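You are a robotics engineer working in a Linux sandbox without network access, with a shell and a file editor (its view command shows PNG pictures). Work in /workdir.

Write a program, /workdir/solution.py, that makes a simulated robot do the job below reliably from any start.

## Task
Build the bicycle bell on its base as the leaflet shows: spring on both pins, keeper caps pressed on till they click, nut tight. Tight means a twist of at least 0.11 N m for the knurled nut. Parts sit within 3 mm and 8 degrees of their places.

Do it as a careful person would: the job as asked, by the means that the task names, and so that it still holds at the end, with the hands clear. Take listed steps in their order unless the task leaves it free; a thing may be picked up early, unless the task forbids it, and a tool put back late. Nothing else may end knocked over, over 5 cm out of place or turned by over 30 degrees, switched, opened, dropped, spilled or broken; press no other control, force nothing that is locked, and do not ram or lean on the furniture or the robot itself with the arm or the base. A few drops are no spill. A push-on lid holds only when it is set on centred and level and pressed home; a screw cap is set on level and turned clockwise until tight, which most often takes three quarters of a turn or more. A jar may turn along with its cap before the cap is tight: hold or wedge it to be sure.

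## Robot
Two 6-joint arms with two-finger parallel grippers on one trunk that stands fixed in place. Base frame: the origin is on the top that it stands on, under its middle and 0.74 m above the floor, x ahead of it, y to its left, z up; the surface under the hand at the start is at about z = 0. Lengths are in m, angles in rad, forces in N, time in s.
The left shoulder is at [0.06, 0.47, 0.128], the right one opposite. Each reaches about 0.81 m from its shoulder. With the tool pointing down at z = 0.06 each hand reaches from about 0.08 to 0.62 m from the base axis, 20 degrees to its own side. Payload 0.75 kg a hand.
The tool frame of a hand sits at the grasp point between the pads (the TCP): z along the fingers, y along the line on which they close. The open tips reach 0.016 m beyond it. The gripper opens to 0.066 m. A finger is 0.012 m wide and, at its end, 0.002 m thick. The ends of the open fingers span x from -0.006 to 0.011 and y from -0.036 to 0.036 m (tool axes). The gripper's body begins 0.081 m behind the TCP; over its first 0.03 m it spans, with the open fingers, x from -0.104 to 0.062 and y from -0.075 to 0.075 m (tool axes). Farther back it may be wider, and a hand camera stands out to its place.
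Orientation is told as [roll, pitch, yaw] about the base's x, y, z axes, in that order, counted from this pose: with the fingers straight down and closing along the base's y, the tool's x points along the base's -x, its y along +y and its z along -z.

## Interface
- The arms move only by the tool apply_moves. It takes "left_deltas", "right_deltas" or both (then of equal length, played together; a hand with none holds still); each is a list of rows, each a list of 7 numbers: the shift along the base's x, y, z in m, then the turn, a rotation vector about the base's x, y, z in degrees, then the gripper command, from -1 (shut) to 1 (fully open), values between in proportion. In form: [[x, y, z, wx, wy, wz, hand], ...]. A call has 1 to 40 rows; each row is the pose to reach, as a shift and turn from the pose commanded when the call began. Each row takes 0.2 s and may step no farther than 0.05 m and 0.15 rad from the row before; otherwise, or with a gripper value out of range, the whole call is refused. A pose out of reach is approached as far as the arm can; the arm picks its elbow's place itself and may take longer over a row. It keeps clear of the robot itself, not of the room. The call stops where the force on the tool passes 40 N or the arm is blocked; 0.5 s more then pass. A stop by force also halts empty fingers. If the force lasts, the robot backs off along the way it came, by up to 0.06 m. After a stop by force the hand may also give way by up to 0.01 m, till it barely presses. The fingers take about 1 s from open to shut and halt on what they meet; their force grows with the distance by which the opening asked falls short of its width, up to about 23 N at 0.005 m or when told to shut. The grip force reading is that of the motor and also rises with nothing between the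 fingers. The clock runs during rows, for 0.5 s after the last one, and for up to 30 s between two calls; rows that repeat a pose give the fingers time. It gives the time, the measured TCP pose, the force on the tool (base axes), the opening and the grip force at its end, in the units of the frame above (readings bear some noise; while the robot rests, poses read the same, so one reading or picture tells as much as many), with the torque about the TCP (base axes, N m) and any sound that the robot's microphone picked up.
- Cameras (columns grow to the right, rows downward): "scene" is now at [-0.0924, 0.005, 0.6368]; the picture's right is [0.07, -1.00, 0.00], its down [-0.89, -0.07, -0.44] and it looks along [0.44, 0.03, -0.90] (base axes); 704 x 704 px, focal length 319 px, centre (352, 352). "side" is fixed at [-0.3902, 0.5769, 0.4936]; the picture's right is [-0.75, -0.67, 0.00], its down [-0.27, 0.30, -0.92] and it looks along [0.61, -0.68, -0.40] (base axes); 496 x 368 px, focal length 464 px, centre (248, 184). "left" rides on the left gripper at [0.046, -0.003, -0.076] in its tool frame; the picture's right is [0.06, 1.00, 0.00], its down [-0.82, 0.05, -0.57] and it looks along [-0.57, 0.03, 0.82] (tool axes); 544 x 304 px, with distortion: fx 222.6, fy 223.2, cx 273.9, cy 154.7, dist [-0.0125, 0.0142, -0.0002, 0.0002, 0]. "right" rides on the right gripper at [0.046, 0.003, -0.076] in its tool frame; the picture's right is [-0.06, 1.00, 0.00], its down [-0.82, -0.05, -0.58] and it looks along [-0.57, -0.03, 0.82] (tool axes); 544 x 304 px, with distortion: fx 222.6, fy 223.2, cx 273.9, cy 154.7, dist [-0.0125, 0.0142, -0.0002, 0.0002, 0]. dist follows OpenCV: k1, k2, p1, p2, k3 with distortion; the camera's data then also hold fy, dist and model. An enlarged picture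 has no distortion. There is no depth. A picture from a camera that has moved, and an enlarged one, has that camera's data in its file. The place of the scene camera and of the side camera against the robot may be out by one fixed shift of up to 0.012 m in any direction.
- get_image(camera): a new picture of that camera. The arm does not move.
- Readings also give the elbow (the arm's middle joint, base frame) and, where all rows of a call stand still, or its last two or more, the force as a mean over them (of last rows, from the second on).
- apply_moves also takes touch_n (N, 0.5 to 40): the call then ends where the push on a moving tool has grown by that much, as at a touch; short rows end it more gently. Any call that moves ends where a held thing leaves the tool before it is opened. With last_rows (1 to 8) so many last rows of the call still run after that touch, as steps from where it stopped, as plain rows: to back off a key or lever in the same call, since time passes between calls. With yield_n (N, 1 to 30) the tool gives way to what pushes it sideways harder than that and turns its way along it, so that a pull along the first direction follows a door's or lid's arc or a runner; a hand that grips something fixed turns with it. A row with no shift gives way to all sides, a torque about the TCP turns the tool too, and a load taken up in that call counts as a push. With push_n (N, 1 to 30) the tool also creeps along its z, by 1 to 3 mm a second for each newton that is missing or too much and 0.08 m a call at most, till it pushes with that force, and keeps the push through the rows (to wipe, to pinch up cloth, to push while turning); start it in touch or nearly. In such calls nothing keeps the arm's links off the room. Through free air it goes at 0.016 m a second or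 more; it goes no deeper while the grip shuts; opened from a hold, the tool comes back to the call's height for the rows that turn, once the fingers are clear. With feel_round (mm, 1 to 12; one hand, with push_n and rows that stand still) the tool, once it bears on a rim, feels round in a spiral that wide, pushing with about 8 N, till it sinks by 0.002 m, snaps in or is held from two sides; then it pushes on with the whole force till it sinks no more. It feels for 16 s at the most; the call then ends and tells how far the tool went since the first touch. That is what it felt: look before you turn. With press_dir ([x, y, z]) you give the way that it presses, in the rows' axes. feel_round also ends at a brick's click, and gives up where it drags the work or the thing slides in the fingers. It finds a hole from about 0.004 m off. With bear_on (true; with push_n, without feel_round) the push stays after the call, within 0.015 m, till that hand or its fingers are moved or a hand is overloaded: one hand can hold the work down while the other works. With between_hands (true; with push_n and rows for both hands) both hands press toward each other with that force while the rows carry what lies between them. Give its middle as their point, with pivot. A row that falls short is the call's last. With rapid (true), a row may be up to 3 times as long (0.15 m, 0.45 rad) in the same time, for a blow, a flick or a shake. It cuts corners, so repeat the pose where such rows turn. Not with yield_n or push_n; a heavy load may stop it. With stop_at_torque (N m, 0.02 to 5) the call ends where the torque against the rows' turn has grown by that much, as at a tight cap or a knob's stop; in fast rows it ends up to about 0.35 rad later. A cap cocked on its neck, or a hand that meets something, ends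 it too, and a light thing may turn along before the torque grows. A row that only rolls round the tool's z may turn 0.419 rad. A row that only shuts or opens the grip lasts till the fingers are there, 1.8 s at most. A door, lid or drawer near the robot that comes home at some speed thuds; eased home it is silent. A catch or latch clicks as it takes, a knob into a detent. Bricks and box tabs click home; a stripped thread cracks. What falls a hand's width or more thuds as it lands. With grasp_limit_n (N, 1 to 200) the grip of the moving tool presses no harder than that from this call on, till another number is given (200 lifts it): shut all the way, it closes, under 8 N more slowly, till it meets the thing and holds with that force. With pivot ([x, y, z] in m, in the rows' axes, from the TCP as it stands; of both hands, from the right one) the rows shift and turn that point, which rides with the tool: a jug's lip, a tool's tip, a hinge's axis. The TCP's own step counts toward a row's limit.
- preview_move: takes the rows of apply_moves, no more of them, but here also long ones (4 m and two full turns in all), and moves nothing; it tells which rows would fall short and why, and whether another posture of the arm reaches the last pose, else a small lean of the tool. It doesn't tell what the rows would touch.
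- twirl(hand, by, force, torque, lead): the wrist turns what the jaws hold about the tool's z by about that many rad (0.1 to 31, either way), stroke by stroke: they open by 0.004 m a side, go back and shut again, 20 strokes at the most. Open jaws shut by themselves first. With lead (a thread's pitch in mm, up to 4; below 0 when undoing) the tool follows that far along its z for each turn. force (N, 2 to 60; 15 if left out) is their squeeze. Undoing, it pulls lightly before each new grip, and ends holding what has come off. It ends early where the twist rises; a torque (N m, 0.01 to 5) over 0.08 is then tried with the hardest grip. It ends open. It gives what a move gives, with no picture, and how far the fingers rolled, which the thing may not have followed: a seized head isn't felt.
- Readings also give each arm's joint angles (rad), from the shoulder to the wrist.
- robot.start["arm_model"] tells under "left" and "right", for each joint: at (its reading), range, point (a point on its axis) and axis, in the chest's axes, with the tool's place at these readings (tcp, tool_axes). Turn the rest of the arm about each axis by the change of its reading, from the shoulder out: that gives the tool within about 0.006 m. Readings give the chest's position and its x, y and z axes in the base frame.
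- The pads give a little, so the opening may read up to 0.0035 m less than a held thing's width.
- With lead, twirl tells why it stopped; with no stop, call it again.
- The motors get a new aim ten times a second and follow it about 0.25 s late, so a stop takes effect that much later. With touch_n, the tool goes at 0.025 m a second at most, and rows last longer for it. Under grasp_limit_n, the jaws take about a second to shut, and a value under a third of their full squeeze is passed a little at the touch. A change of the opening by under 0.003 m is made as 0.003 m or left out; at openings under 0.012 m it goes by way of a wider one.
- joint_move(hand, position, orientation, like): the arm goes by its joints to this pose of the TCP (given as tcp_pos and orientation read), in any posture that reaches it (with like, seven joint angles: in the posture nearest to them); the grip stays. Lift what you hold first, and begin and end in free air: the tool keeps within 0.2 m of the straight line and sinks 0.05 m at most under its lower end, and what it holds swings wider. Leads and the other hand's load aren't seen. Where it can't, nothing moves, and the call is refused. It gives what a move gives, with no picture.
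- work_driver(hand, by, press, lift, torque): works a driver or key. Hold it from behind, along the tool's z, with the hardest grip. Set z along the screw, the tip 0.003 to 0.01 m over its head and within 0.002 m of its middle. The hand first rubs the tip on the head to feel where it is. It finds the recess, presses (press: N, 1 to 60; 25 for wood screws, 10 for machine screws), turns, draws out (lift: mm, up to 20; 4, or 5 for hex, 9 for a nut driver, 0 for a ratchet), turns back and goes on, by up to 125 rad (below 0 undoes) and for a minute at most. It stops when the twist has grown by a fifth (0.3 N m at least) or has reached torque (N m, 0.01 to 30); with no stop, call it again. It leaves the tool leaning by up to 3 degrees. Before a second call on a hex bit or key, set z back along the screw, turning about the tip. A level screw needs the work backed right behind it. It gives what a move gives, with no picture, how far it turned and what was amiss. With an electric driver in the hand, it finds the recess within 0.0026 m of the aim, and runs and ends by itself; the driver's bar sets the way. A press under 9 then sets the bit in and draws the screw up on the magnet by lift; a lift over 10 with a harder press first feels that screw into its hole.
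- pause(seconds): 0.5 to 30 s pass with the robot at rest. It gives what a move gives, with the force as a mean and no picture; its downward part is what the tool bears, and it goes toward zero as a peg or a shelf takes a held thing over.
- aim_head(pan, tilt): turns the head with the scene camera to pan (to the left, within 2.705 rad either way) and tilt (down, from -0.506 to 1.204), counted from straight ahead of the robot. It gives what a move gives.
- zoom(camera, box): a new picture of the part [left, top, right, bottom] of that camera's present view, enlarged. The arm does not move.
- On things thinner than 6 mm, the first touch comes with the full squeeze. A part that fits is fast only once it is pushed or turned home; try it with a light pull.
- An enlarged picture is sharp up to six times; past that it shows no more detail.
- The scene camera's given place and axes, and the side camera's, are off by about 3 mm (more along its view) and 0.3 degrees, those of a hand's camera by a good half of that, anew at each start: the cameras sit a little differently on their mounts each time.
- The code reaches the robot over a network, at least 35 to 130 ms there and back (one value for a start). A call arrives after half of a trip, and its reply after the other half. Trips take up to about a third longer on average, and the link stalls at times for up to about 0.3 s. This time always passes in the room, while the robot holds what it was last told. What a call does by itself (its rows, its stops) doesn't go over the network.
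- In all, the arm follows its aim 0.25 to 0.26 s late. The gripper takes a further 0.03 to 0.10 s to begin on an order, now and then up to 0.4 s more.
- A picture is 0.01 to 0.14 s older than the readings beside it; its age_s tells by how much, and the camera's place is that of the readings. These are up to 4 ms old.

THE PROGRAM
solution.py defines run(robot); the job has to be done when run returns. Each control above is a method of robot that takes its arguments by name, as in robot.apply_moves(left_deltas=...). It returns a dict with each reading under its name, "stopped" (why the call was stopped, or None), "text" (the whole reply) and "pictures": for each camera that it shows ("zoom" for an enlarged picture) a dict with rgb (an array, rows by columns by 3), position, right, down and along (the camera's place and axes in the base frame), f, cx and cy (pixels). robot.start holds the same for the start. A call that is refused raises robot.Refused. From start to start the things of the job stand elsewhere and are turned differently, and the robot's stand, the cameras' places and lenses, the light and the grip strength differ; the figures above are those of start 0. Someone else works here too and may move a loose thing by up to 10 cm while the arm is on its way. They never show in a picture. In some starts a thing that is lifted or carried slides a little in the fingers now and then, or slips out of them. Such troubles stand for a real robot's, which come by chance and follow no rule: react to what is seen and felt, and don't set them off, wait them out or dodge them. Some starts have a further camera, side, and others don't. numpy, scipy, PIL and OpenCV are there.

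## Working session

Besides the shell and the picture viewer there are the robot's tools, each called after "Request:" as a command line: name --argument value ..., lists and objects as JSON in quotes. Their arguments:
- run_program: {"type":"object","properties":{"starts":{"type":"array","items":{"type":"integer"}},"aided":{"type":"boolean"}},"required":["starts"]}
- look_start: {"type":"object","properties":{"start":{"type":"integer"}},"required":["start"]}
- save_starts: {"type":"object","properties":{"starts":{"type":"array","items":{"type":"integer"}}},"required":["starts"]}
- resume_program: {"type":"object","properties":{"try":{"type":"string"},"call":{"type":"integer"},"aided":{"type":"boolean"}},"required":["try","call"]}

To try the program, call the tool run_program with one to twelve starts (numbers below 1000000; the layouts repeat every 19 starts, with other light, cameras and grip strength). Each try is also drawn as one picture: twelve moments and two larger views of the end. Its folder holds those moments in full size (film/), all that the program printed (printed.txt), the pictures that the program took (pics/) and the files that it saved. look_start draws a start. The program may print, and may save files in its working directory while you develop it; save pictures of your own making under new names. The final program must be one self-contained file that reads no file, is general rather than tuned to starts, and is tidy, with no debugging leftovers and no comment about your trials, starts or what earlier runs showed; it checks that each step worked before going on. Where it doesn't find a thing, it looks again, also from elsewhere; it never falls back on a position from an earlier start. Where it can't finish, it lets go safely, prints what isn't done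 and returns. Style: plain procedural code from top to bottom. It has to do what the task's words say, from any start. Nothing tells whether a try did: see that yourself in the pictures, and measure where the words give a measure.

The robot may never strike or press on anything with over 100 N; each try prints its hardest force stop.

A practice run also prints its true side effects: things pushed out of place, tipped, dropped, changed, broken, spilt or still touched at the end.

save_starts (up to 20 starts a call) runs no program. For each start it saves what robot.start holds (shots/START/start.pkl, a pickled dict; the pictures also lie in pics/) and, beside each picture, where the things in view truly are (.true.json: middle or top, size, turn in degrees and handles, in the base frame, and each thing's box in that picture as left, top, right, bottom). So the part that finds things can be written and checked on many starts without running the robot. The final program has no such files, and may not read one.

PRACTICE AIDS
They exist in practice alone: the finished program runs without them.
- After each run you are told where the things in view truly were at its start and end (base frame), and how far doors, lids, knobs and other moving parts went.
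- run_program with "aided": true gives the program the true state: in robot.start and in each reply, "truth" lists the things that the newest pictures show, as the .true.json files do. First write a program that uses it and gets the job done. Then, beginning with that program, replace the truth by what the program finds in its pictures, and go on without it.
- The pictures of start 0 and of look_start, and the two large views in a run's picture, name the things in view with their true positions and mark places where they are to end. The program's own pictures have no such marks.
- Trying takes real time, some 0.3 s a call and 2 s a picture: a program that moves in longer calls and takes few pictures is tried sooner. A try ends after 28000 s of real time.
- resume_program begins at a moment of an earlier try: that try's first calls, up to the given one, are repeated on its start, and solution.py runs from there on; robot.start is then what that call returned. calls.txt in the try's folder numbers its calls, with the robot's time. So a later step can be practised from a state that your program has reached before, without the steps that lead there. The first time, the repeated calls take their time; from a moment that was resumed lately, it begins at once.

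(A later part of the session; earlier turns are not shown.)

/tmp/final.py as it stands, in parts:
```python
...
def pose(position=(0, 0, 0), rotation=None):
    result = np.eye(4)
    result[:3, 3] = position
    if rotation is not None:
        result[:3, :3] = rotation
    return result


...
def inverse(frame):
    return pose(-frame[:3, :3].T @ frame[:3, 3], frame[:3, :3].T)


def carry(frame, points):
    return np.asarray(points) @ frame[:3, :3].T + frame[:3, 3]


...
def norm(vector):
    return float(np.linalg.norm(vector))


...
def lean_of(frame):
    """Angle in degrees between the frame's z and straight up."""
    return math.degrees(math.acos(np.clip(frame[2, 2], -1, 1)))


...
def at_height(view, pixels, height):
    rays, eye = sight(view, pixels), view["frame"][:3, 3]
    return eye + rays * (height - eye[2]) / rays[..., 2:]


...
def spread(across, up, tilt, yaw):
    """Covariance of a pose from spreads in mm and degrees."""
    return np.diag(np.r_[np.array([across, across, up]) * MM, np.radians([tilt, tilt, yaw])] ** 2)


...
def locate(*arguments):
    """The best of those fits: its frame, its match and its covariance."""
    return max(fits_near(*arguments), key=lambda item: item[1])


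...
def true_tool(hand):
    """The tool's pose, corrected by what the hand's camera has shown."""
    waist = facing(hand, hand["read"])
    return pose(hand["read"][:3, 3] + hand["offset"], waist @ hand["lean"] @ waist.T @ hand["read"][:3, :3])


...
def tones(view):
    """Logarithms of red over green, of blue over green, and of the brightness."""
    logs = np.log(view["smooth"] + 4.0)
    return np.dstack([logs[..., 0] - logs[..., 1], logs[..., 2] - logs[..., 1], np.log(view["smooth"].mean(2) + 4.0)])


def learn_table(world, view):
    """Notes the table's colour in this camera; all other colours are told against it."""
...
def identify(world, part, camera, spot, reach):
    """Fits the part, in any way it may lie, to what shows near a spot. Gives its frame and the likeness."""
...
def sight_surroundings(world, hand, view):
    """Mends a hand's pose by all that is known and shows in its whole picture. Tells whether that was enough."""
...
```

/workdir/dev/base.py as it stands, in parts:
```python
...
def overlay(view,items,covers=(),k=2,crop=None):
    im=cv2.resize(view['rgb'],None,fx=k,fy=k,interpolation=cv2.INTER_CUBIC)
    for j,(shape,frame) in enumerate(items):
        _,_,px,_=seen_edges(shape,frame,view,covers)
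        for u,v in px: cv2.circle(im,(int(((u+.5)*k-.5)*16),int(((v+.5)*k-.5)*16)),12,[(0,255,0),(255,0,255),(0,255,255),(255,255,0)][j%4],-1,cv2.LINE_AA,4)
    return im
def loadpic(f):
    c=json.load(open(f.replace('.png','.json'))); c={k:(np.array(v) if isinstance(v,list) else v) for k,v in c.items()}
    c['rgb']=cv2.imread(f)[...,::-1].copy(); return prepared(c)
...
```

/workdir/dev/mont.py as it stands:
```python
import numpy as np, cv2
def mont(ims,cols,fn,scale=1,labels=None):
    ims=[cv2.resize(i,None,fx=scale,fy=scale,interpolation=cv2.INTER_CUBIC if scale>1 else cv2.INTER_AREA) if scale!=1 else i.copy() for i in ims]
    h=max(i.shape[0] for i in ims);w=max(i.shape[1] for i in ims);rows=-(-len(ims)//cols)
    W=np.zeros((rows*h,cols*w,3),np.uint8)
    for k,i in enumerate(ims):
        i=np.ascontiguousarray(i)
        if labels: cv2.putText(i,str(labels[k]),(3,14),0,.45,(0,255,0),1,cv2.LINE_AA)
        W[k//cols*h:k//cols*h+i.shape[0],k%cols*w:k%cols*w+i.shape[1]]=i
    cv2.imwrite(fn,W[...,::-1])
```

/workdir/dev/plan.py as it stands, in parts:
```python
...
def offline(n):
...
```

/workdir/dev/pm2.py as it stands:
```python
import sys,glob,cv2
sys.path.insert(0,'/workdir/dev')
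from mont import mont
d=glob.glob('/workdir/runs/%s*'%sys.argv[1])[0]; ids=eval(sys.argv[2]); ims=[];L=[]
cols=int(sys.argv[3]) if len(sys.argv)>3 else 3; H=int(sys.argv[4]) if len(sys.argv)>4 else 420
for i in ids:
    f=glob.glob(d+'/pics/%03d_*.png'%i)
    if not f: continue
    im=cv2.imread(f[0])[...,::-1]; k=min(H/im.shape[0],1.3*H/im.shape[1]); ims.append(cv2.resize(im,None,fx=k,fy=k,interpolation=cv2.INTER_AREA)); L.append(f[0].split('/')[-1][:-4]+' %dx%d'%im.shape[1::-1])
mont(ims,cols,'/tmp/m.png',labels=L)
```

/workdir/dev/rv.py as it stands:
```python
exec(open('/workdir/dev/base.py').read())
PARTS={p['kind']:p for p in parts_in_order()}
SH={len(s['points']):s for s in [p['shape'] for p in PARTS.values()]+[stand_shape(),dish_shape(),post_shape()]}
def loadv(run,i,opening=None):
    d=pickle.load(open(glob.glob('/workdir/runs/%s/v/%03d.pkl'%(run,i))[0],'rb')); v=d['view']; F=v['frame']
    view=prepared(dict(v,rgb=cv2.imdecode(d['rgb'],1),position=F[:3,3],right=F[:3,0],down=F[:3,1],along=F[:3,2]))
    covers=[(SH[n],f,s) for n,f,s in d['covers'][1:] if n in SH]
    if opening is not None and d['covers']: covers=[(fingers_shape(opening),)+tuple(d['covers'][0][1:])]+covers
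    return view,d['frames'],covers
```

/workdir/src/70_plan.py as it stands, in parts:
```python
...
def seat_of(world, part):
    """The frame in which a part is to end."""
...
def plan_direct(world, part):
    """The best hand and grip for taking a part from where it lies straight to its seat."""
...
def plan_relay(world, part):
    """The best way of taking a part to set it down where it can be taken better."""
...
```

View /tmp/m.png

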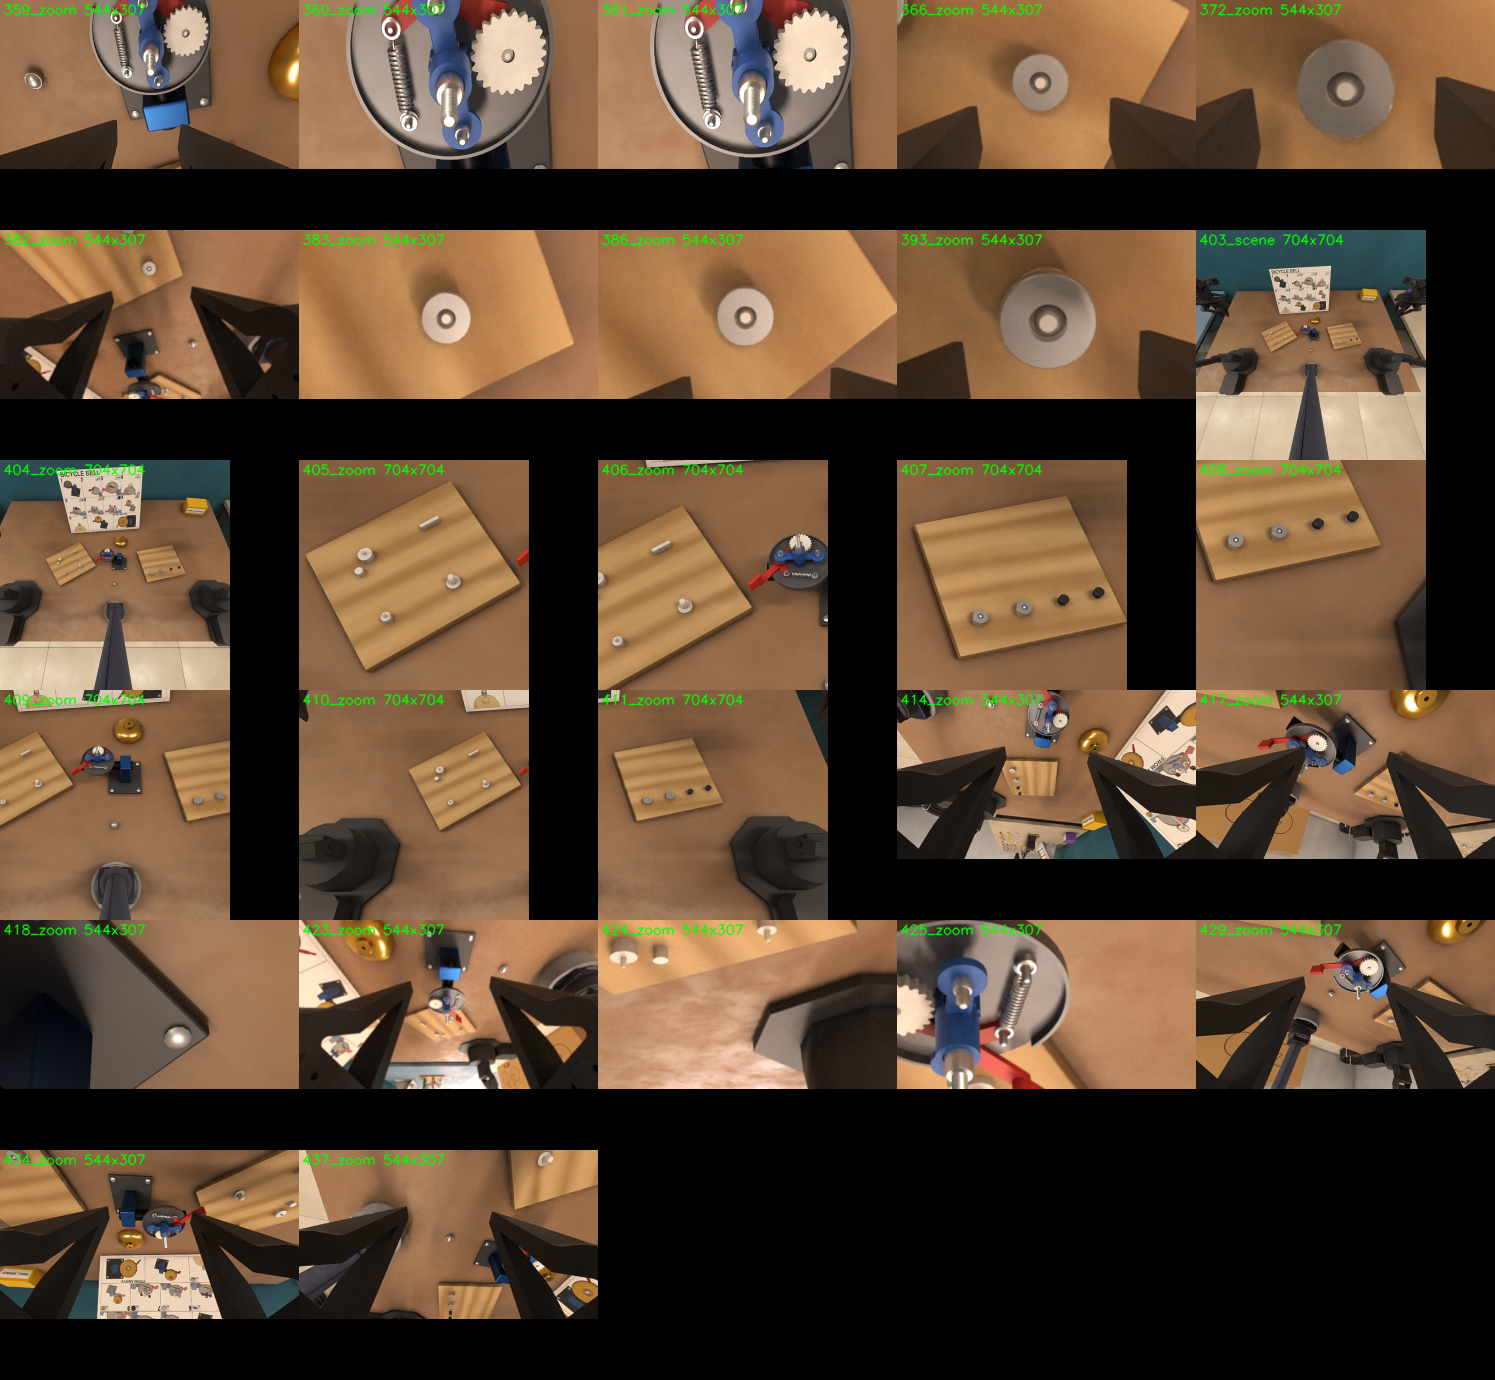

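```bash
cd /workdir; sed -n '1,/^def parts_in_order/p' src/20_shapes.py | sed -n '1,260p'
```

```text
# The bell's frame: origin in the middle of the dish's floor, x toward the stand's blue block.
DISH_HEIGHT = 78 * MM
SHOULDER_HEIGHT, POST_HEIGHT = 33 * MM, 52 * MM
LEVER_PIN, GEAR_PIN, SPRING_PIN = (-23.0, -2.0), (0.0, 20.5), (17.0, -20.0)
PIN_ON_LEVER = (7.2, -15.4)
SPRING_EYE = 16.45


def add_pin(shape, x, y, radius, bottom, top):
    add_lathe(shape, x, y, [(radius, bottom), (radius, top - 1.5), (radius / 2, top)])


def with_bore(shape, radius):
    """Finishes a part with a blind bore in its underside, which tells which way up it lies."""
    bore = new_shape(0.4)
    add_circle(bore, 0, 0, radius, 0)
    add_circle(shape, 0, 0, radius, 0)
    return dict(finish(shape), bore=dict(finish(bore), solids=shape["solids"]))


def add_post(shape):
    add_lathe(shape, 0, 0, [(4.5, 0), (4.5, 32.3), (4.0, 33)])
    add_lathe(shape, 0, 0, [(2.5, 33), (2.5, 50.7), (1.5, 51.9)])


def post_shape():
    shape = new_shape(0.9)
    add_post(shape)
    return finish(shape)


def add_dish(shape):
    add_lathe(shape, 0, 0, [(37, -3), (37, 0)])
    shape["solids"][-1]["flat"] = True
    start, end = 230.0, 545.0
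    for radius, z in ((37, 4), (35.5, 4), (35.5, 0)):
        add_circle(shape, 0, 0, radius, z, 0, start, end)
    angles = np.linspace(start, end, 19)
    for first, second in zip(angles, angles[1:]):
        feet = [bar(angle, 0, radius, 0)[1] for angle in (first, second) for radius in (35.95, 37.3)]
        add_solid(shape, [[*foot, z] for foot in feet for z in (-0.5, 4)])
    for angle in (start, end):
        inner, outer = bar(angle, 35.5, 37, 0)[:2]
        add_line(shape, [*inner, 4], [*outer, 4])
        add_line(shape, [*outer, 0], [*outer, 4])
    add_post(shape)
    add_pin(shape, *LEVER_PIN, 2.0, 0, 9.2)
    add_pin(shape, *GEAR_PIN, 2.0, 0, 9.2)
    add_lathe(shape, *SPRING_PIN, [(3.6, 0), (3.6, 2.6)])
    add_pin(shape, *SPRING_PIN, 1.5, 2.6, 8.5)


def dish_shape():
    shape = new_shape(0.9)
    add_dish(shape)
    return finish(shape)


def stand_shape():
    shape = new_shape(1.5)
    add_dish(shape)
    add_tube(shape, 11, -42, 80, -16)
    add_prism(shape, box(51, 73, -17, 17), -72, -1)
    add_prism(shape, box(23, 101, -44, 44), -78, -72)
    shape["solids"][-1]["flat"] = True
    for x, y in box(30, 94, -37, 37):
        add_lathe(shape, x, y, [(4.3, -72), (4.3, -71.5)])
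    return finish(shape)


def lever_shape():
    shape = new_shape(0.6)
    add_lathe(shape, 0, 0, [(6, 0), (6, 8.5)])
    add_circle(shape, 0, 0, 2.2, 8.5)
    for angle, length in ((228.0, 35.2), (295.1, 17.0)):
        outline = bar(angle, 0, length, 3.85)
        add_prism(shape, outline, 0, 2.5, posts=False)
        add_lathe(shape, *outline[1:3].mean(0), [(3.85, 0), (3.85, 2.5)])
    add_pin(shape, *PIN_ON_LEVER, 1.5, 2.5, 8.5)
    add_prism(shape, bar(54.1, 3, 26.8, 0.8, 6.7), 0, 2.5, posts=False)
    add_prism(shape, bar(228.0, 31.7, 48.6, 2.4), 1.0, 16)
    return finish(shape)


def spring_shape():
    shape = new_shape(0.4)
    for x in (-SPRING_EYE, SPRING_EYE):
        add_circle(shape, x, 0, 3.2, 0.4)
        add_circle(shape, x, 0, 2.25, 0.4)
        add_solid(shape, np.r_[round_points(x, 0, 3.2, -0.4, 12), round_points(x, 0, 3.2, 0.4, 12)])
    add_tube(shape, 3.03, -11, 11, 0)
    return dict(finish(shape), step=1.8)


def gear_shape():
    shape = new_shape(0.5)
    add_prism(shape, teeth(22, 11.43, 13.14, 0, 0.4, 0.13), 4.0, 8.5, solid=False, posts=False)
    add_circle(shape, 0, 0, 2.2, 8.5)
    add_solid(shape, np.r_[round_points(0, 0, 12, 4.3, 22), round_points(0, 0, 12, 8.5, 22)])
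    add_solid(shape, np.r_[round_points(0, 0, 5, 0, 12), round_points(0, 0, 5, 4.3, 12)])
    add_circle(shape, 0, 0, 2.2, 0)
    return finish(shape)


def rotor_shape(rings=(), caps=()):
    """The rotor, with rings and caps on the pins at the given x. Its rings are loose, so they only hide things."""
    shape = new_shape(0.6)
    add_solid(shape, np.r_[round_points(0, 0, 7.3, 0, 12), round_points(0, 0, 7.3, 9, 12)])
    add_lathe(shape, 0, 0, [(7, 9), (7, 26)])
    add_circle(shape, 0, 0, 4.8, 26)
    add_prism(shape, bar(0, -21, 21, 4), 10.5, 13.5, posts=False)
    for x in (-21, 21):
        add_lathe(shape, x, 0, [(7.5, 10.5), (7.5, 13.5)])
        if x in rings:
            add_solid(shape, np.r_[round_points(x, 0, 9.6, 13.3, 16), round_points(x, 0, 9.6, 16.5, 16)])
        if x in caps:
            add_lathe(shape, x, 0, [(6, 17.5), (6, 24.5), (5, 25.5)])
        else:
            add_lathe(shape, x, 0, [(2.7, 16.5 if x in rings else 13.5), (2.7, 17.5)])
            add_pin(shape, x, 0, 2.0, 17.5, 23)
    return finish(shape)


def ring_shape():
    shape = new_shape(0.5)
    add_lathe(shape, 0, 0, [(9, 0.3), (9, 2.7), (8.7, 3)])
    add_circle(shape, 0, 0, 3.5, 3)
    return finish(shape)


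def cap_shape():
    shape = new_shape(0.4)
    add_lathe(shape, 0, 0, [(6, 0), (6, 7), (5, 8)])
    return with_bore(shape, 2.2)


def dome_shape():
    shape = new_shape(0.8)
    add_smooth(shape, [(40, 0)] + [(40 * math.cos(a), 3 + 23 * math.sin(a))
                                   for a in np.radians([0, 10, 20, 30, 40, 50, 60, 73])])
    add_lathe(shape, 0, 0, [(12, 25), (12, 34), (11, 35)])
    add_circle(shape, 0, 0, 2.8, 35)
    return finish(shape)


def crown_shape():
    """The top of the seated dome's knob, with the end of the post."""
    shape = new_shape(1.0)
    add_lathe(shape, 0, 0, [(12, 33), (12, 34), (11, 35)])
    shape["points"], shape["tangents"], shape["probes"] = (shape[key][1:] for key in ("points", "tangents", "probes"))
    shape["step"] = 0.25
    add_circle(shape, 0, 0, 2.8, 35)
    add_lathe(shape, 0, 0, [(2.5, 35), (2.5, 40.7), (1.5, 41.9)])
    return finish(shape)


def nut_shape():
    shape = new_shape(0.5)
    add_lathe(shape, 0, 0, [(8, 0), (8, 9)])
    add_smooth(shape, [(7.3 * math.cos(a), 9 + 4.8 * math.sin(a)) for a in np.radians([0, 15, 30, 45, 60, 75, 88])])
    return with_bore(shape, 2.6)


def finger_corners(opening, side, back):
    """The corners of a finger's cross-section so many mm behind its tip, in the grip frame."""
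    inner, outer = opening / MM / 2 + 0.1 * back, opening / MM / 2 + 1.75 + 0.42 * back
    near, far = 4.92 + 0.21 * back, -4.92 - 0.37 * back
    return np.array([[x, side * y, -back] for x, y in ((near, inner), (near, outer), (far, outer), (far, inner))])


def fingers_shape(opening):
    """Both fingers in the grip frame: the tool's axes, with the origin midway between the tips."""
    shape = new_shape(0.7)
    for side in (-1, 1):
        tip, middle = finger_corners(opening, side, 0), finger_corners(opening, side, 26)
        for index in range(4):
            add_line(shape, tip[index], tip[index - 1])
            add_line(shape, tip[index], middle[index])
        add_solid(shape, np.r_[tip, finger_corners(opening, side, 70)])
    return finish(shape)



BOARD_TOP = 14 * MM


def board_shape(pegs, marks):
    """A board with its pegs (x, y, radius, top) and the four places that stand out on it."""
    shape = new_shape(3.0)
    add_prism(shape, box(-105, 105, -95, 95), 0, BOARD_TOP / MM, posts=False)
    shape["solids"][-1]["flat"] = True
    for x, y, radius, top in pegs:
        add_lathe(shape, x, y, [(radius, BOARD_TOP / MM), (radius, top)])
    shape["marks"] = np.array(marks) * MM
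    return finish(shape)


def gear_board_shape():
    rests = [(x, 45, 2.0, 22) for x in range(38, 63, 4)]
    pegs = [(-40, 45, 8.5, 23), (-57, 26, 4.5, 23), (-55, -50, 8, 23), (35, -50, 9, 19), (35, -50, 4, 32)]
    return board_shape(pegs + rests, [(-50, 34), (50, 45), (-55, -50), (35, -50)])


def dome_board_shape():
    pegs = [(-70, -55, 7.5, 23), (-15, -55, 7.5, 23), (35, -55, 5, 20), (80, -55, 5, 20)]
    return board_shape(pegs, [peg[:2] for peg in pegs])


def leaflet_shape():
    """A wedge, with the origin in the middle of its front foot and x pointing into it."""
    shape = new_shape(10)
    add_line(shape, [0, -210, 1], [0, 210, 1])
    add_solid(shape, [[x, y, z] for x, z in ((0, 0), (195, 0), (195, 270), (180, 270)) for y in (-210, 210)])
    return finish(shape)


def new_part(kind, shape, colour, width, band, floor, entry, period=0.0, **more):
    """A part and its way of being held (all in mm).

    The fingers close on the width around the height band, with their tips at floor, or by one of shallows higher.
    Its bore meets the pin at the height entry above its seat. It looks the same after a turn by period,
    which is 0 if it is round. Its seat lies on its host, or else in the dish; rest is its place on a board.
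    It is let go at the height drop above its seat, or up to slack higher."""
    corners = np.concatenate([solid["corners"] for solid in shape["solids"]])
    middle = (corners.min(0) + corners.max(0)) / 2
    return {"kind": kind, "name": kind, "shape": shape, "colour": colour, "width": width * MM, "band": band * MM,
            "floor": floor * MM, "entry": entry * MM, "period": period, "corners": corners, "middle": middle,
            "radius": np.linalg.norm(corners - middle, axis=1).max(),
            "host": None, "rest": None, "drop": 0.4 * MM, "slack": 2.5 * MM, "squeeze": 200, "shallows": (0,),
            "frame": None, "sure": False, "built": False, "fast": False, "decoys": [], "failed": [], **more}


def parts_in_order():
```

```bash
cd /workdir; cat > /tmp/a.py <<'E'
exec(open('/workdir/dev/rv.py').read())
ims=[]
for i in (366,372,386,393):
    v=loadpic('/workdir/runs/030_start25/pics/%d_zoom.png'%i); p=PARTS['ring']
    best=None
    for dz in np.arange(-.02,.021,.004):
        g=pose(at_height(v,[272,153],0.026+dz)-[0,0,.003])
        f=locate(p['shape'],[g],[v],spread(10,3,2,3),0.01)
        if best is None or f[1]>best[1]: best=f
    print(i,v['f'],v['grain'],best[1],best[0][:3,3],lean_of(best[0]),norm(best[0][:3,3]-v['frame'][:3,3]))
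    ims.append(overlay(v,[(p['shape'],best[0])]))
mont(ims,2,'/tmp/m.png',scale=.7)
E
python /tmp/a.py
```

```text
366 887.8 0.005496250465512276 0.4774648951427412 [ 0.203 -0.188  0.014] 5.204354923702903 0.1643324498616604
372 1221.4 0.005870109423995018 0.36288414026937377 [ 0.201 -0.187  0.016] 1.283681763251623 0.12814908227611047
386 937.0 0.004914971999824047 0.5328417176446939 [ 0.202 -0.186  0.012] 3.3805161635696686 0.17622085255845116
393 1178.7 0.005816036835312843 0.47859863049215634 [ 0.2   -0.186  0.017] 1.4155054947792014 0.12422216226328008
```

View /tmp/m.png

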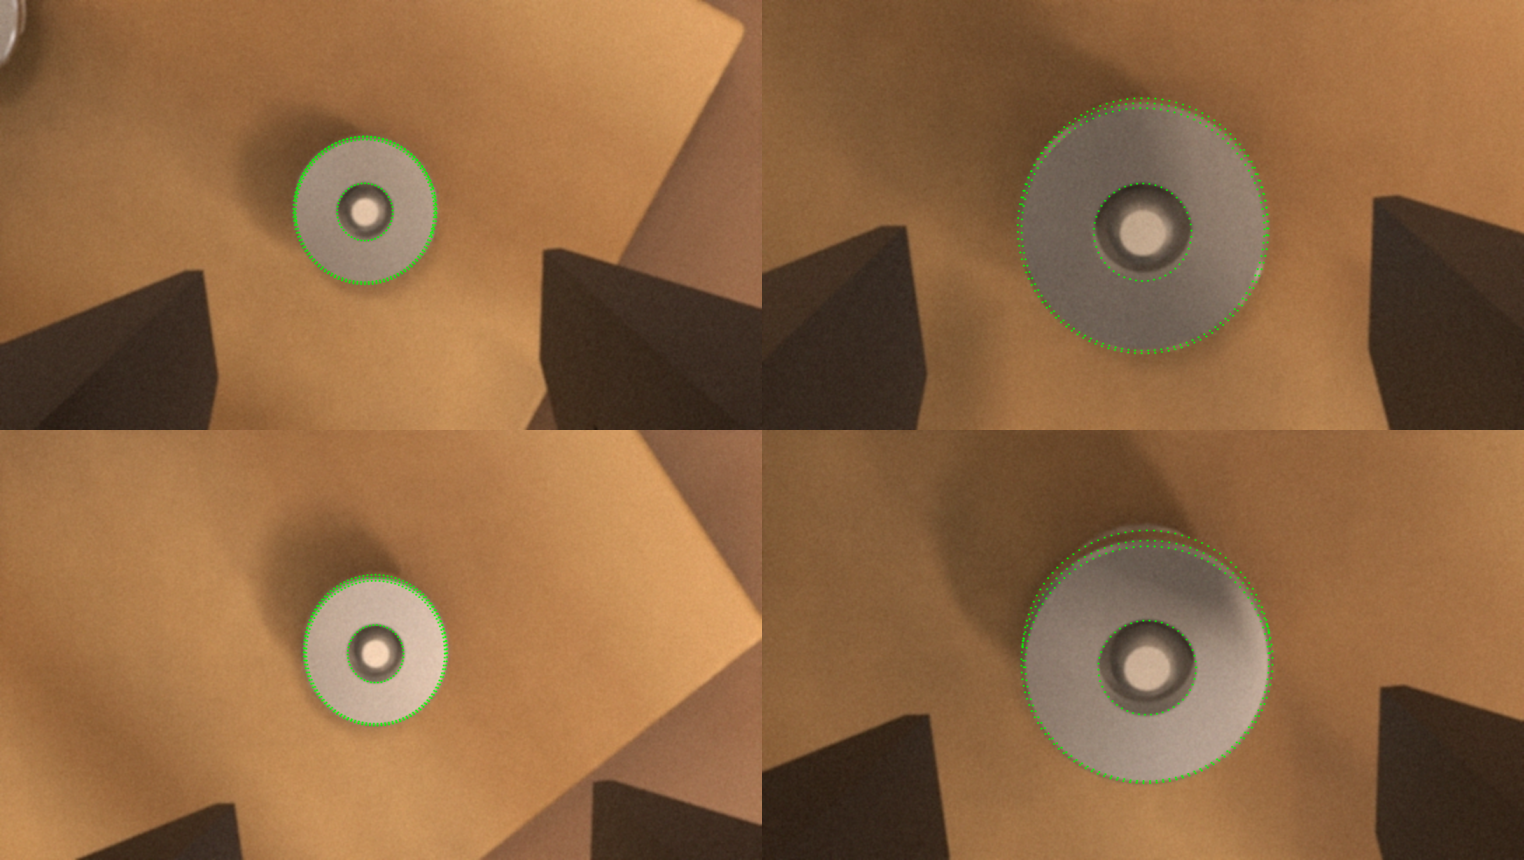

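```bash
cd /workdir; ls runs/030_start37/pics | grep png | sort -n | tail -34 | tr '\n' ' '; python dev/pm2.py 030_start37 "range(850,1000)" 6 200; python dev/plan.py "[18]"
```

```text
785_zoom.png 793_zoom.png 795_zoom.png 807_zoom.png 811_zoom.png 828_zoom.png 832_zoom.png 833_zoom.png 842_zoom.png 843_zoom.png 851_zoom.png 852_zoom.png 861_zoom.png 862_zoom.png 870_zoom.png 871_zoom.png 879_zoom.png 880_zoom.png 888_zoom.png 889_zoom.png 898_zoom.png 899_zoom.png 907_zoom.png 908_zoom.png 916_zoom.png 917_zoom.png 925_zoom.png 926_zoom.png 935_zoom.png 936_zoom.png 944_zoom.png 945_zoom.png 954_zoom.png 955_zoom.png 18: leL0(0.3) TL0 spL12(1.6) geL0(0.2) roR-12(0.2) riR-12(0.7) riR0(0.3) caR-12(0.8) Pl0 caR0(0.6) Pl0 TL0 doR12(0.5) nuR0(0.4) Sl0.0 14s
```

View /tmp/m.png

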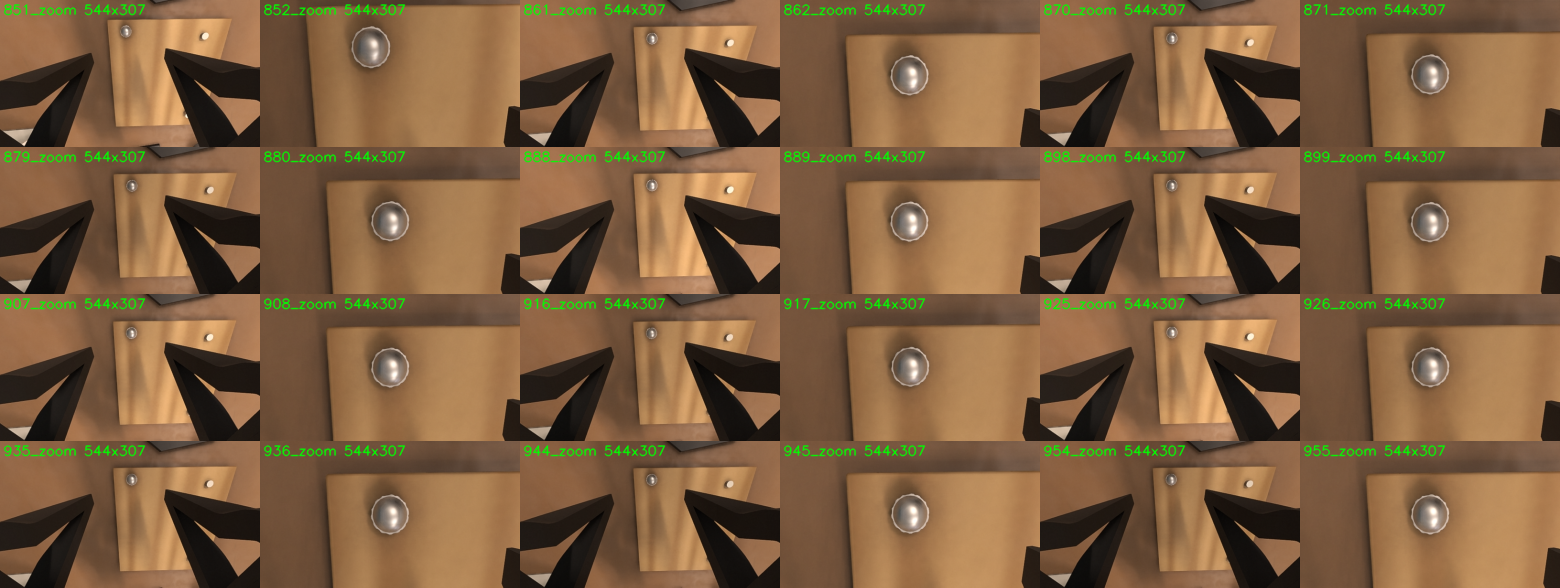

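```bash
cd /workdir; cat dev/fake.py | head -60; cat > /tmp/a.py <<'E'
exec(open('/workdir/dev/plan.py').read().split("if __name__")[0])
DEBUG=sys.stdout
import os; os.chdir('/tmp')
w=offline(18); w['leaflet']=w['fixed'][-1][0]; w['shift']=np.zeros(3)
for p in w['parts'][:-1]: p['frame']=seat_of(w,p); p['built']=True; p['rest']=None
nut=w['parts'][-1]; print(nut['frame'][:3,3])
h=w['hands']['right']
v=loadpic('/workdir/runs/030_start37/pics/861_zoom.png'); v['camera']='right'
h['read']=v['frame']@inverse(w['lenses']['right']['mount']); h['opening']=.066
w['lenses']['right']['table']=np.median(tones(v)[100:150,230:250].reshape(-1,3),0); w['lenses']['scene']=w['lenses']['right']
print(sight_surroundings(w,h,v)); learn_table(w,v)
def zoom_on(world,camera,*a):
    v=loadpic('/workdir/runs/030_start37/pics/862_zoom.png'); v.update(camera='right',frame=true_tool(h)@inverse(h['read'])@v['frame']); return v
_l=likeness
def likeness(world,view,part,fit,covers):
    r=_l(world,view,part,fit,covers); print('   ',carry(fit[0],part['middle'])*1e3,'%.0f %.2f %.2f'%(lean_of(fit[0]),fit[1],r)); return r
F,l=identify(w,nut,'right',carry(nut['frame'],nut['middle']),0.016)
nut['frame']=F; print(plan_direct(w,nut)[0],plan_relay(w,nut)[0])
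E
python /tmp/a.py; cp /tmp/v/002_identify.jpg /tmp/a.jpg
```

```text
import pickle,glob,cv2,numpy as np
class Fake:
    """offline robot: scene zoom from the 6x mosaic of the parked survey"""
    def __init__(s,n):
        o=pickle.load(open(glob.glob(f'/workdir/runs/01[34]_start{n}/out.pkl')[0],'rb')); s.scene=o['scene']; s.start=dict(o['start']); s.pics=0
        s.truth=pickle.load(open(f'/workdir/shots/{n}/start.pkl','rb')).get('truth') 
        import json
        T={}
        for f in glob.glob(f'/workdir/shots/{n}/pics/*.true.json'):
            for t in json.load(open(f))['things']: T[(t['name'],tuple(t['centre']))]=t
        for t in o['truth'] or []: T[(t['name'],tuple(t['centre']))]=t
        s.truth=list(T.values())
        uv=np.array([t[0] for t in o['tiles']]); s.lo=uv.min(0); n=(uv.max(0)-s.lo)//118+1
        s.lo=s.lo-118; n=n+2
        s.big=cv2.warpAffine(s.scene['rgb'],np.array([[704/118,0,(.5-s.lo[0])*704/118-.5],[0,704/118,(.5-s.lo[1])*704/118-.5]]),(n[0]*704,n[1]*704),flags=cv2.INTER_CUBIC)
        for (u,v),p in o['tiles']:
            a,b=(u-s.lo[0])//118*704,(v-s.lo[1])//118*704; s.big[b:b+704,a:a+704]=cv2.imdecode(p['rgb'],1)
        (u,v),p=o['tiles'][0]; s.k=p['f']/s.scene['f']; s.cx=p['cx']+704; s.cy=p['cy']+704; s.p=p
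    def get_image(s,camera): s.pics+=1; return dict(pictures={camera:dict(s.scene)})
    def aim_head(s,**k): pass
    def zoom(s,camera,box):
        s.pics+=1; l,t,r,b=box; z=704/max(r-l,b-t); m=z/s.k; x0=(l-s.lo[0])*s.k; y0=(t-s.lo[1])*s.k
        src=s.big if m>.7 else cv2.GaussianBlur(s.big,(0,0),.35/m)
        im=cv2.warpAffine(src,np.array([[m,0,(.5-x0)*m-.5],[0,m,(.5-y0)*m-.5]]),(round((r-l)*z),round((b-t)*z)),flags=cv2.INTER_LINEAR)
        return dict(pictures=dict(zoom=dict(s.p,rgb=im,f=s.p['f']*m,cx=(s.cx-x0)*m,cy=(s.cy-y0)*m)))
[ 0.151 -0.339  0.014]
  [v1 around]
  around 0.87 227 [-7.04  3.51  3.19  2.8   2.75 -5.79]
True
    [ 151.501 -339.596   19.642] 1 0.84 0.84
    [ 151.501 -339.596   19.64 ] 1 0.84 0.84
    [ 151.501 -339.596   19.641] 1 0.84 0.84
    [ 151.609 -339.432    6.605] 177 0.50 0.39
    [ 151.554 -339.492    6.638] 178 0.51 0.39
    [ 151.534 -339.485    6.572] 178 0.51 0.39
    [ 150.952 -339.493   19.582] 84 0.24 0.24
    [ 151.69  -339.902   21.406] 91 0.23 0.23
    [ 152.085 -339.439   11.306] 83 0.29 0.29
  [v2 identify]
  identify nut right [ 151.38 -339.25   12.9 ] 0.0 0.84
inf inf
```

View /tmp/a.jpg

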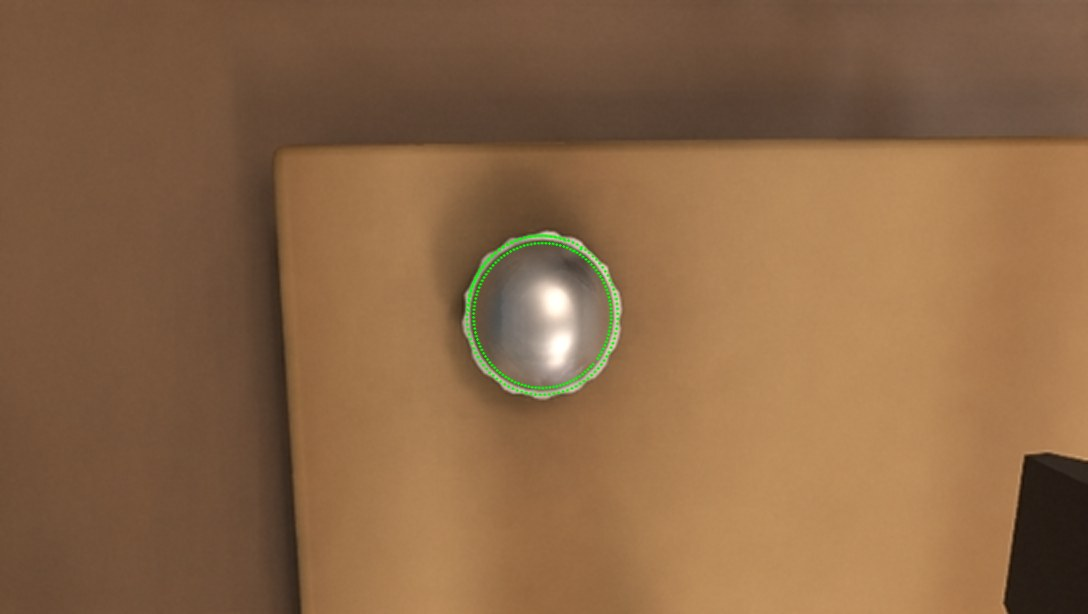

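```bash
cd /workdir; cat > /tmp/a.py <<'E'
exec(open('/workdir/dev/base.py').read())
for d in sorted(glob.glob('/workdir/runs/029*')):
    f=sorted(glob.glob(d+'/ck_*.pkl'),key=lambda s:int(s.split('_')[-1][:-4]))
    if not f: continue
    w,_=pickle.load(open(f[0],'rb'))
    print(d[-10:],w['shift']*1e3,[(np.round(F[2,3]*1e3,1),round(lean_of(F),1)) for s,F in w['fixed'][1:]])
E
python /tmp/a.py; cat dev/lg.sh; grep -n "MISHAP\|REPLY\|checkpoint\|== " runs/029_start1/dbg.txt | cut -c1-260 | sed -n '1,80p'
```

```text
029_start0 [0.    0.    8.949] [(np.float64(0.0), 0.0), (np.float64(78.0), 0.2), (np.float64(-3.9), 0.2), (np.float64(-2.4), 0.2)]
029_start1 [0.    0.    3.105] [(np.float64(0.0), 0.0), (np.float64(78.0), 0.2), (np.float64(-2.5), 0.1), (np.float64(1.6), 0.6)]
29_start12 [0.    0.    7.326] [(np.float64(0.0), 0.0), (np.float64(78.0), 0.2), (np.float64(-1.6), 0.4), (np.float64(-1.7), 0.6)]
029_start2 [0.    0.    6.768] [(np.float64(0.0), 0.0), (np.float64(78.0), 0.2), (np.float64(-1.5), 0.1), (np.float64(-1.7), 0.2)]
029_start3 [0.    0.    1.543] [(np.float64(0.0), 0.0), (np.float64(78.0), 0.3), (np.float64(-2.2), 0.2), (np.float64(-2.8), 0.2)]
029_start7 [0.    0.    8.244] [(np.float64(0.0), 0.0), (np.float64(78.0), 0.3), (np.float64(-3.7), 0.3), (np.float64(-2.4), 0.5)]
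029_start8 [0.    0.    3.224] [(np.float64(78.0), 0.2), (np.float64(-2.1), 0.1), (np.float64(2.9), 0.9)]
029_start9 [0.    0.    6.697] [(np.float64(0.0), 0.0), (np.float64(78.0), 0.3), (np.float64(-2.5), 0.2), (np.float64(-3.1), 0.2)]
#!/bin/bash
# lg.sh RUN FROMPATTERN [TOPATTERN] : compact log
awk -v a="$2" -v b="${3:-ZZZZ}" '$0~a{f=1} f&&$0~b&&!($0~a){exit} f' /workdir/runs/$1/dbg.txt | grep -v "${4:-   sink\|   rise}" | tr -s ' ' | sed 's/\[ /[/g; s/ \]/]/g' | paste -sd' ' | sed 's/####/\n####/g; s/ part / /g; s/  */ /g; s/\[v\([0-9]*\) [a-z]*\]/v\1/g'
47:#### checkpoint 48 way t=76
53:#### checkpoint 52 lever t=83
54:== plan lever left 0.0
150:#### checkpoint 125 spring t=145
151:== plan spring left 12.0
260:#### checkpoint 206 gear t=219
261:== plan gear left 0.0
358:#### checkpoint 280 rotor t=276
364:== plan rotor left 24.0
540:#### checkpoint 426 first ring t=397
541:== plan first ring right 24.0
609:  REPLY stopped in row 1 (right hand): the held thing left the tool; the commanded pose is now the measured one heard: thud | stopped in row 1 (right hand): the held thing left the tool; the commanded pose is now the measured one
610:MISHAP first ring stopped in row 1 (right hand): the held thing left the tool; the commanded pose is now the measured one
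615:#### checkpoint 489 first ring t=456
637:== shove first ring left [-0.03  0.01  0.  ]
669:#### checkpoint 544 first ring t=526
675:== shove first ring left [-0.03  0.01  0.  ]
705:#### checkpoint 576 first ring t=578
711:== plan first ring left 36.0
753:  REPLY stopped in row 1 (left hand): the force on the tool passed its limit at 48 N (the readings are from after the stop); the commanded pose is now the measured one stopped in row 1 (left hand): the force on the tool passed its limit at 48 N (the readin
754:MISHAP first ring stopped in row 1 (left hand): the force on the tool passed its limit at 48 N (the readings are from after the stop); the commanded pose is now the measured one
759:#### checkpoint 625 first ring t=619
760:== plan first ring left -36.0
766:MISHAP first ring it was not at its place
773:#### checkpoint 636 first ring t=638
796:== plan first ring right -24.0
803:MISHAP first ring it was not at its place
811:#### checkpoint 676 first ring t=690
818:== shove first ring left [-0.02 -0.03  0.  ]
852:#### checkpoint 712 first ring t=742
858:== plan first ring right 24.0
899:  REPLY stopped in row 19 (right hand): the force on the tool passed its limit at 40 N (the readings are from after the stop); the commanded pose is now the measured one stopped in row 19 (right hand): the force on the tool passed its limit at 40 N (the re
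900:MISHAP first ring stopped in row 19 (right hand): the force on the tool passed its limit at 40 N (the readings are from after the stop); the commanded pose is now the measured one
906:  REPLY None right hand out of reach, approached as far as the arm can: row 1 (row 1: joint 5 at its end (1 is at the shoulder); short by 0.004 m and 0.0 rad)
908:  REPLY None right hand out of reach, approached as far as the arm can: row 1 (row 1: joint 5 at its end (1 is at the shoulder); short by 0.003 m and 0.0 rad)
911:  REPLY None right hand out of reach, approached as far as the arm can: row 1 (row 1: joint 5 at its end (1 is at the shoulder); short by 0.005 m and 0.0 rad)
913:  REPLY None right hand out of reach, approached as far as the arm can: row 1 (row 1: the arm is stretched; short by 0.004 m and 0.0 rad)
916:  REPLY None right hand out of reach, approached as far as the arm can: row 1 (row 1: joint 5 at its end (1 is at the shoulder); short by 0.006 m and 0.0 rad)
918:  REPLY None right hand out of reach, approached as far as the arm can: row 1 (row 1: joint 5 at its end (1 is at the shoulder); short by 0.003 m and 0.0 rad)
920:  REPLY None right hand out of reach, approached as far as the arm can: row 1 (row 1: the arm is stretched; short by 0.003 m and 0.0 rad)
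924:  REPLY stopped in row 19 (right hand): the held thing left the tool; the commanded pose is now the measured one heard: thud | stopped in row 19 (right hand): the held thing left the tool; the commanded pose is now the measured one
925:MISHAP first ring stopped in row 19 (right hand): the held thing left the tool; the commanded pose is now the measured one
933:#### checkpoint 778 first ring t=824
952:== plan first ring left -12.0
1056:#### checkpoint 879 second ring t=927
1057:== plan second ring right 12.0
1153:#### checkpoint 950 first cap t=1017
1154:== plan first cap right 24.0
1187:  REPLY None right hand out of reach, approached as far as the arm can: row 30 (row 30: the arm is stretched; short by 0.006 m and 0.035 rad)
1290:#### checkpoint 1056 press t=1112
1308:  REPLY None heard: snap
1325:#### checkpoint 1085 second cap t=1142
1326:== plan second cap right 12.0
1444:#### checkpoint 1175 press t=1222
1462:  REPLY None heard: snap
1527:#### checkpoint 1247 dome t=1284
1533:== plan dome left -24.0
1637:  REPLY None left hand out of reach, approached as far as the arm can: row 1 (row 1: joint 4, 6 at its end (1 is at the shoulder); short by 0.005 m and 0.017 rad)
1643:  REPLY None left hand out of reach, approached as far as the arm can: row 1 (row 1: joint 4, 6 at its end (1 is at the shoulder); short by 0.006 m and 0.017 rad)
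1685:#### checkpoint 1387 nut t=1413
1686:== plan nut left 0.0
1902:  REPLY stopped in row 14 (left hand): the torque grew by the amount asked; the commanded pose is now the measured one stopped in row 14 (left hand): the torque grew by the amount asked; the commanded pose is now the measured one
```

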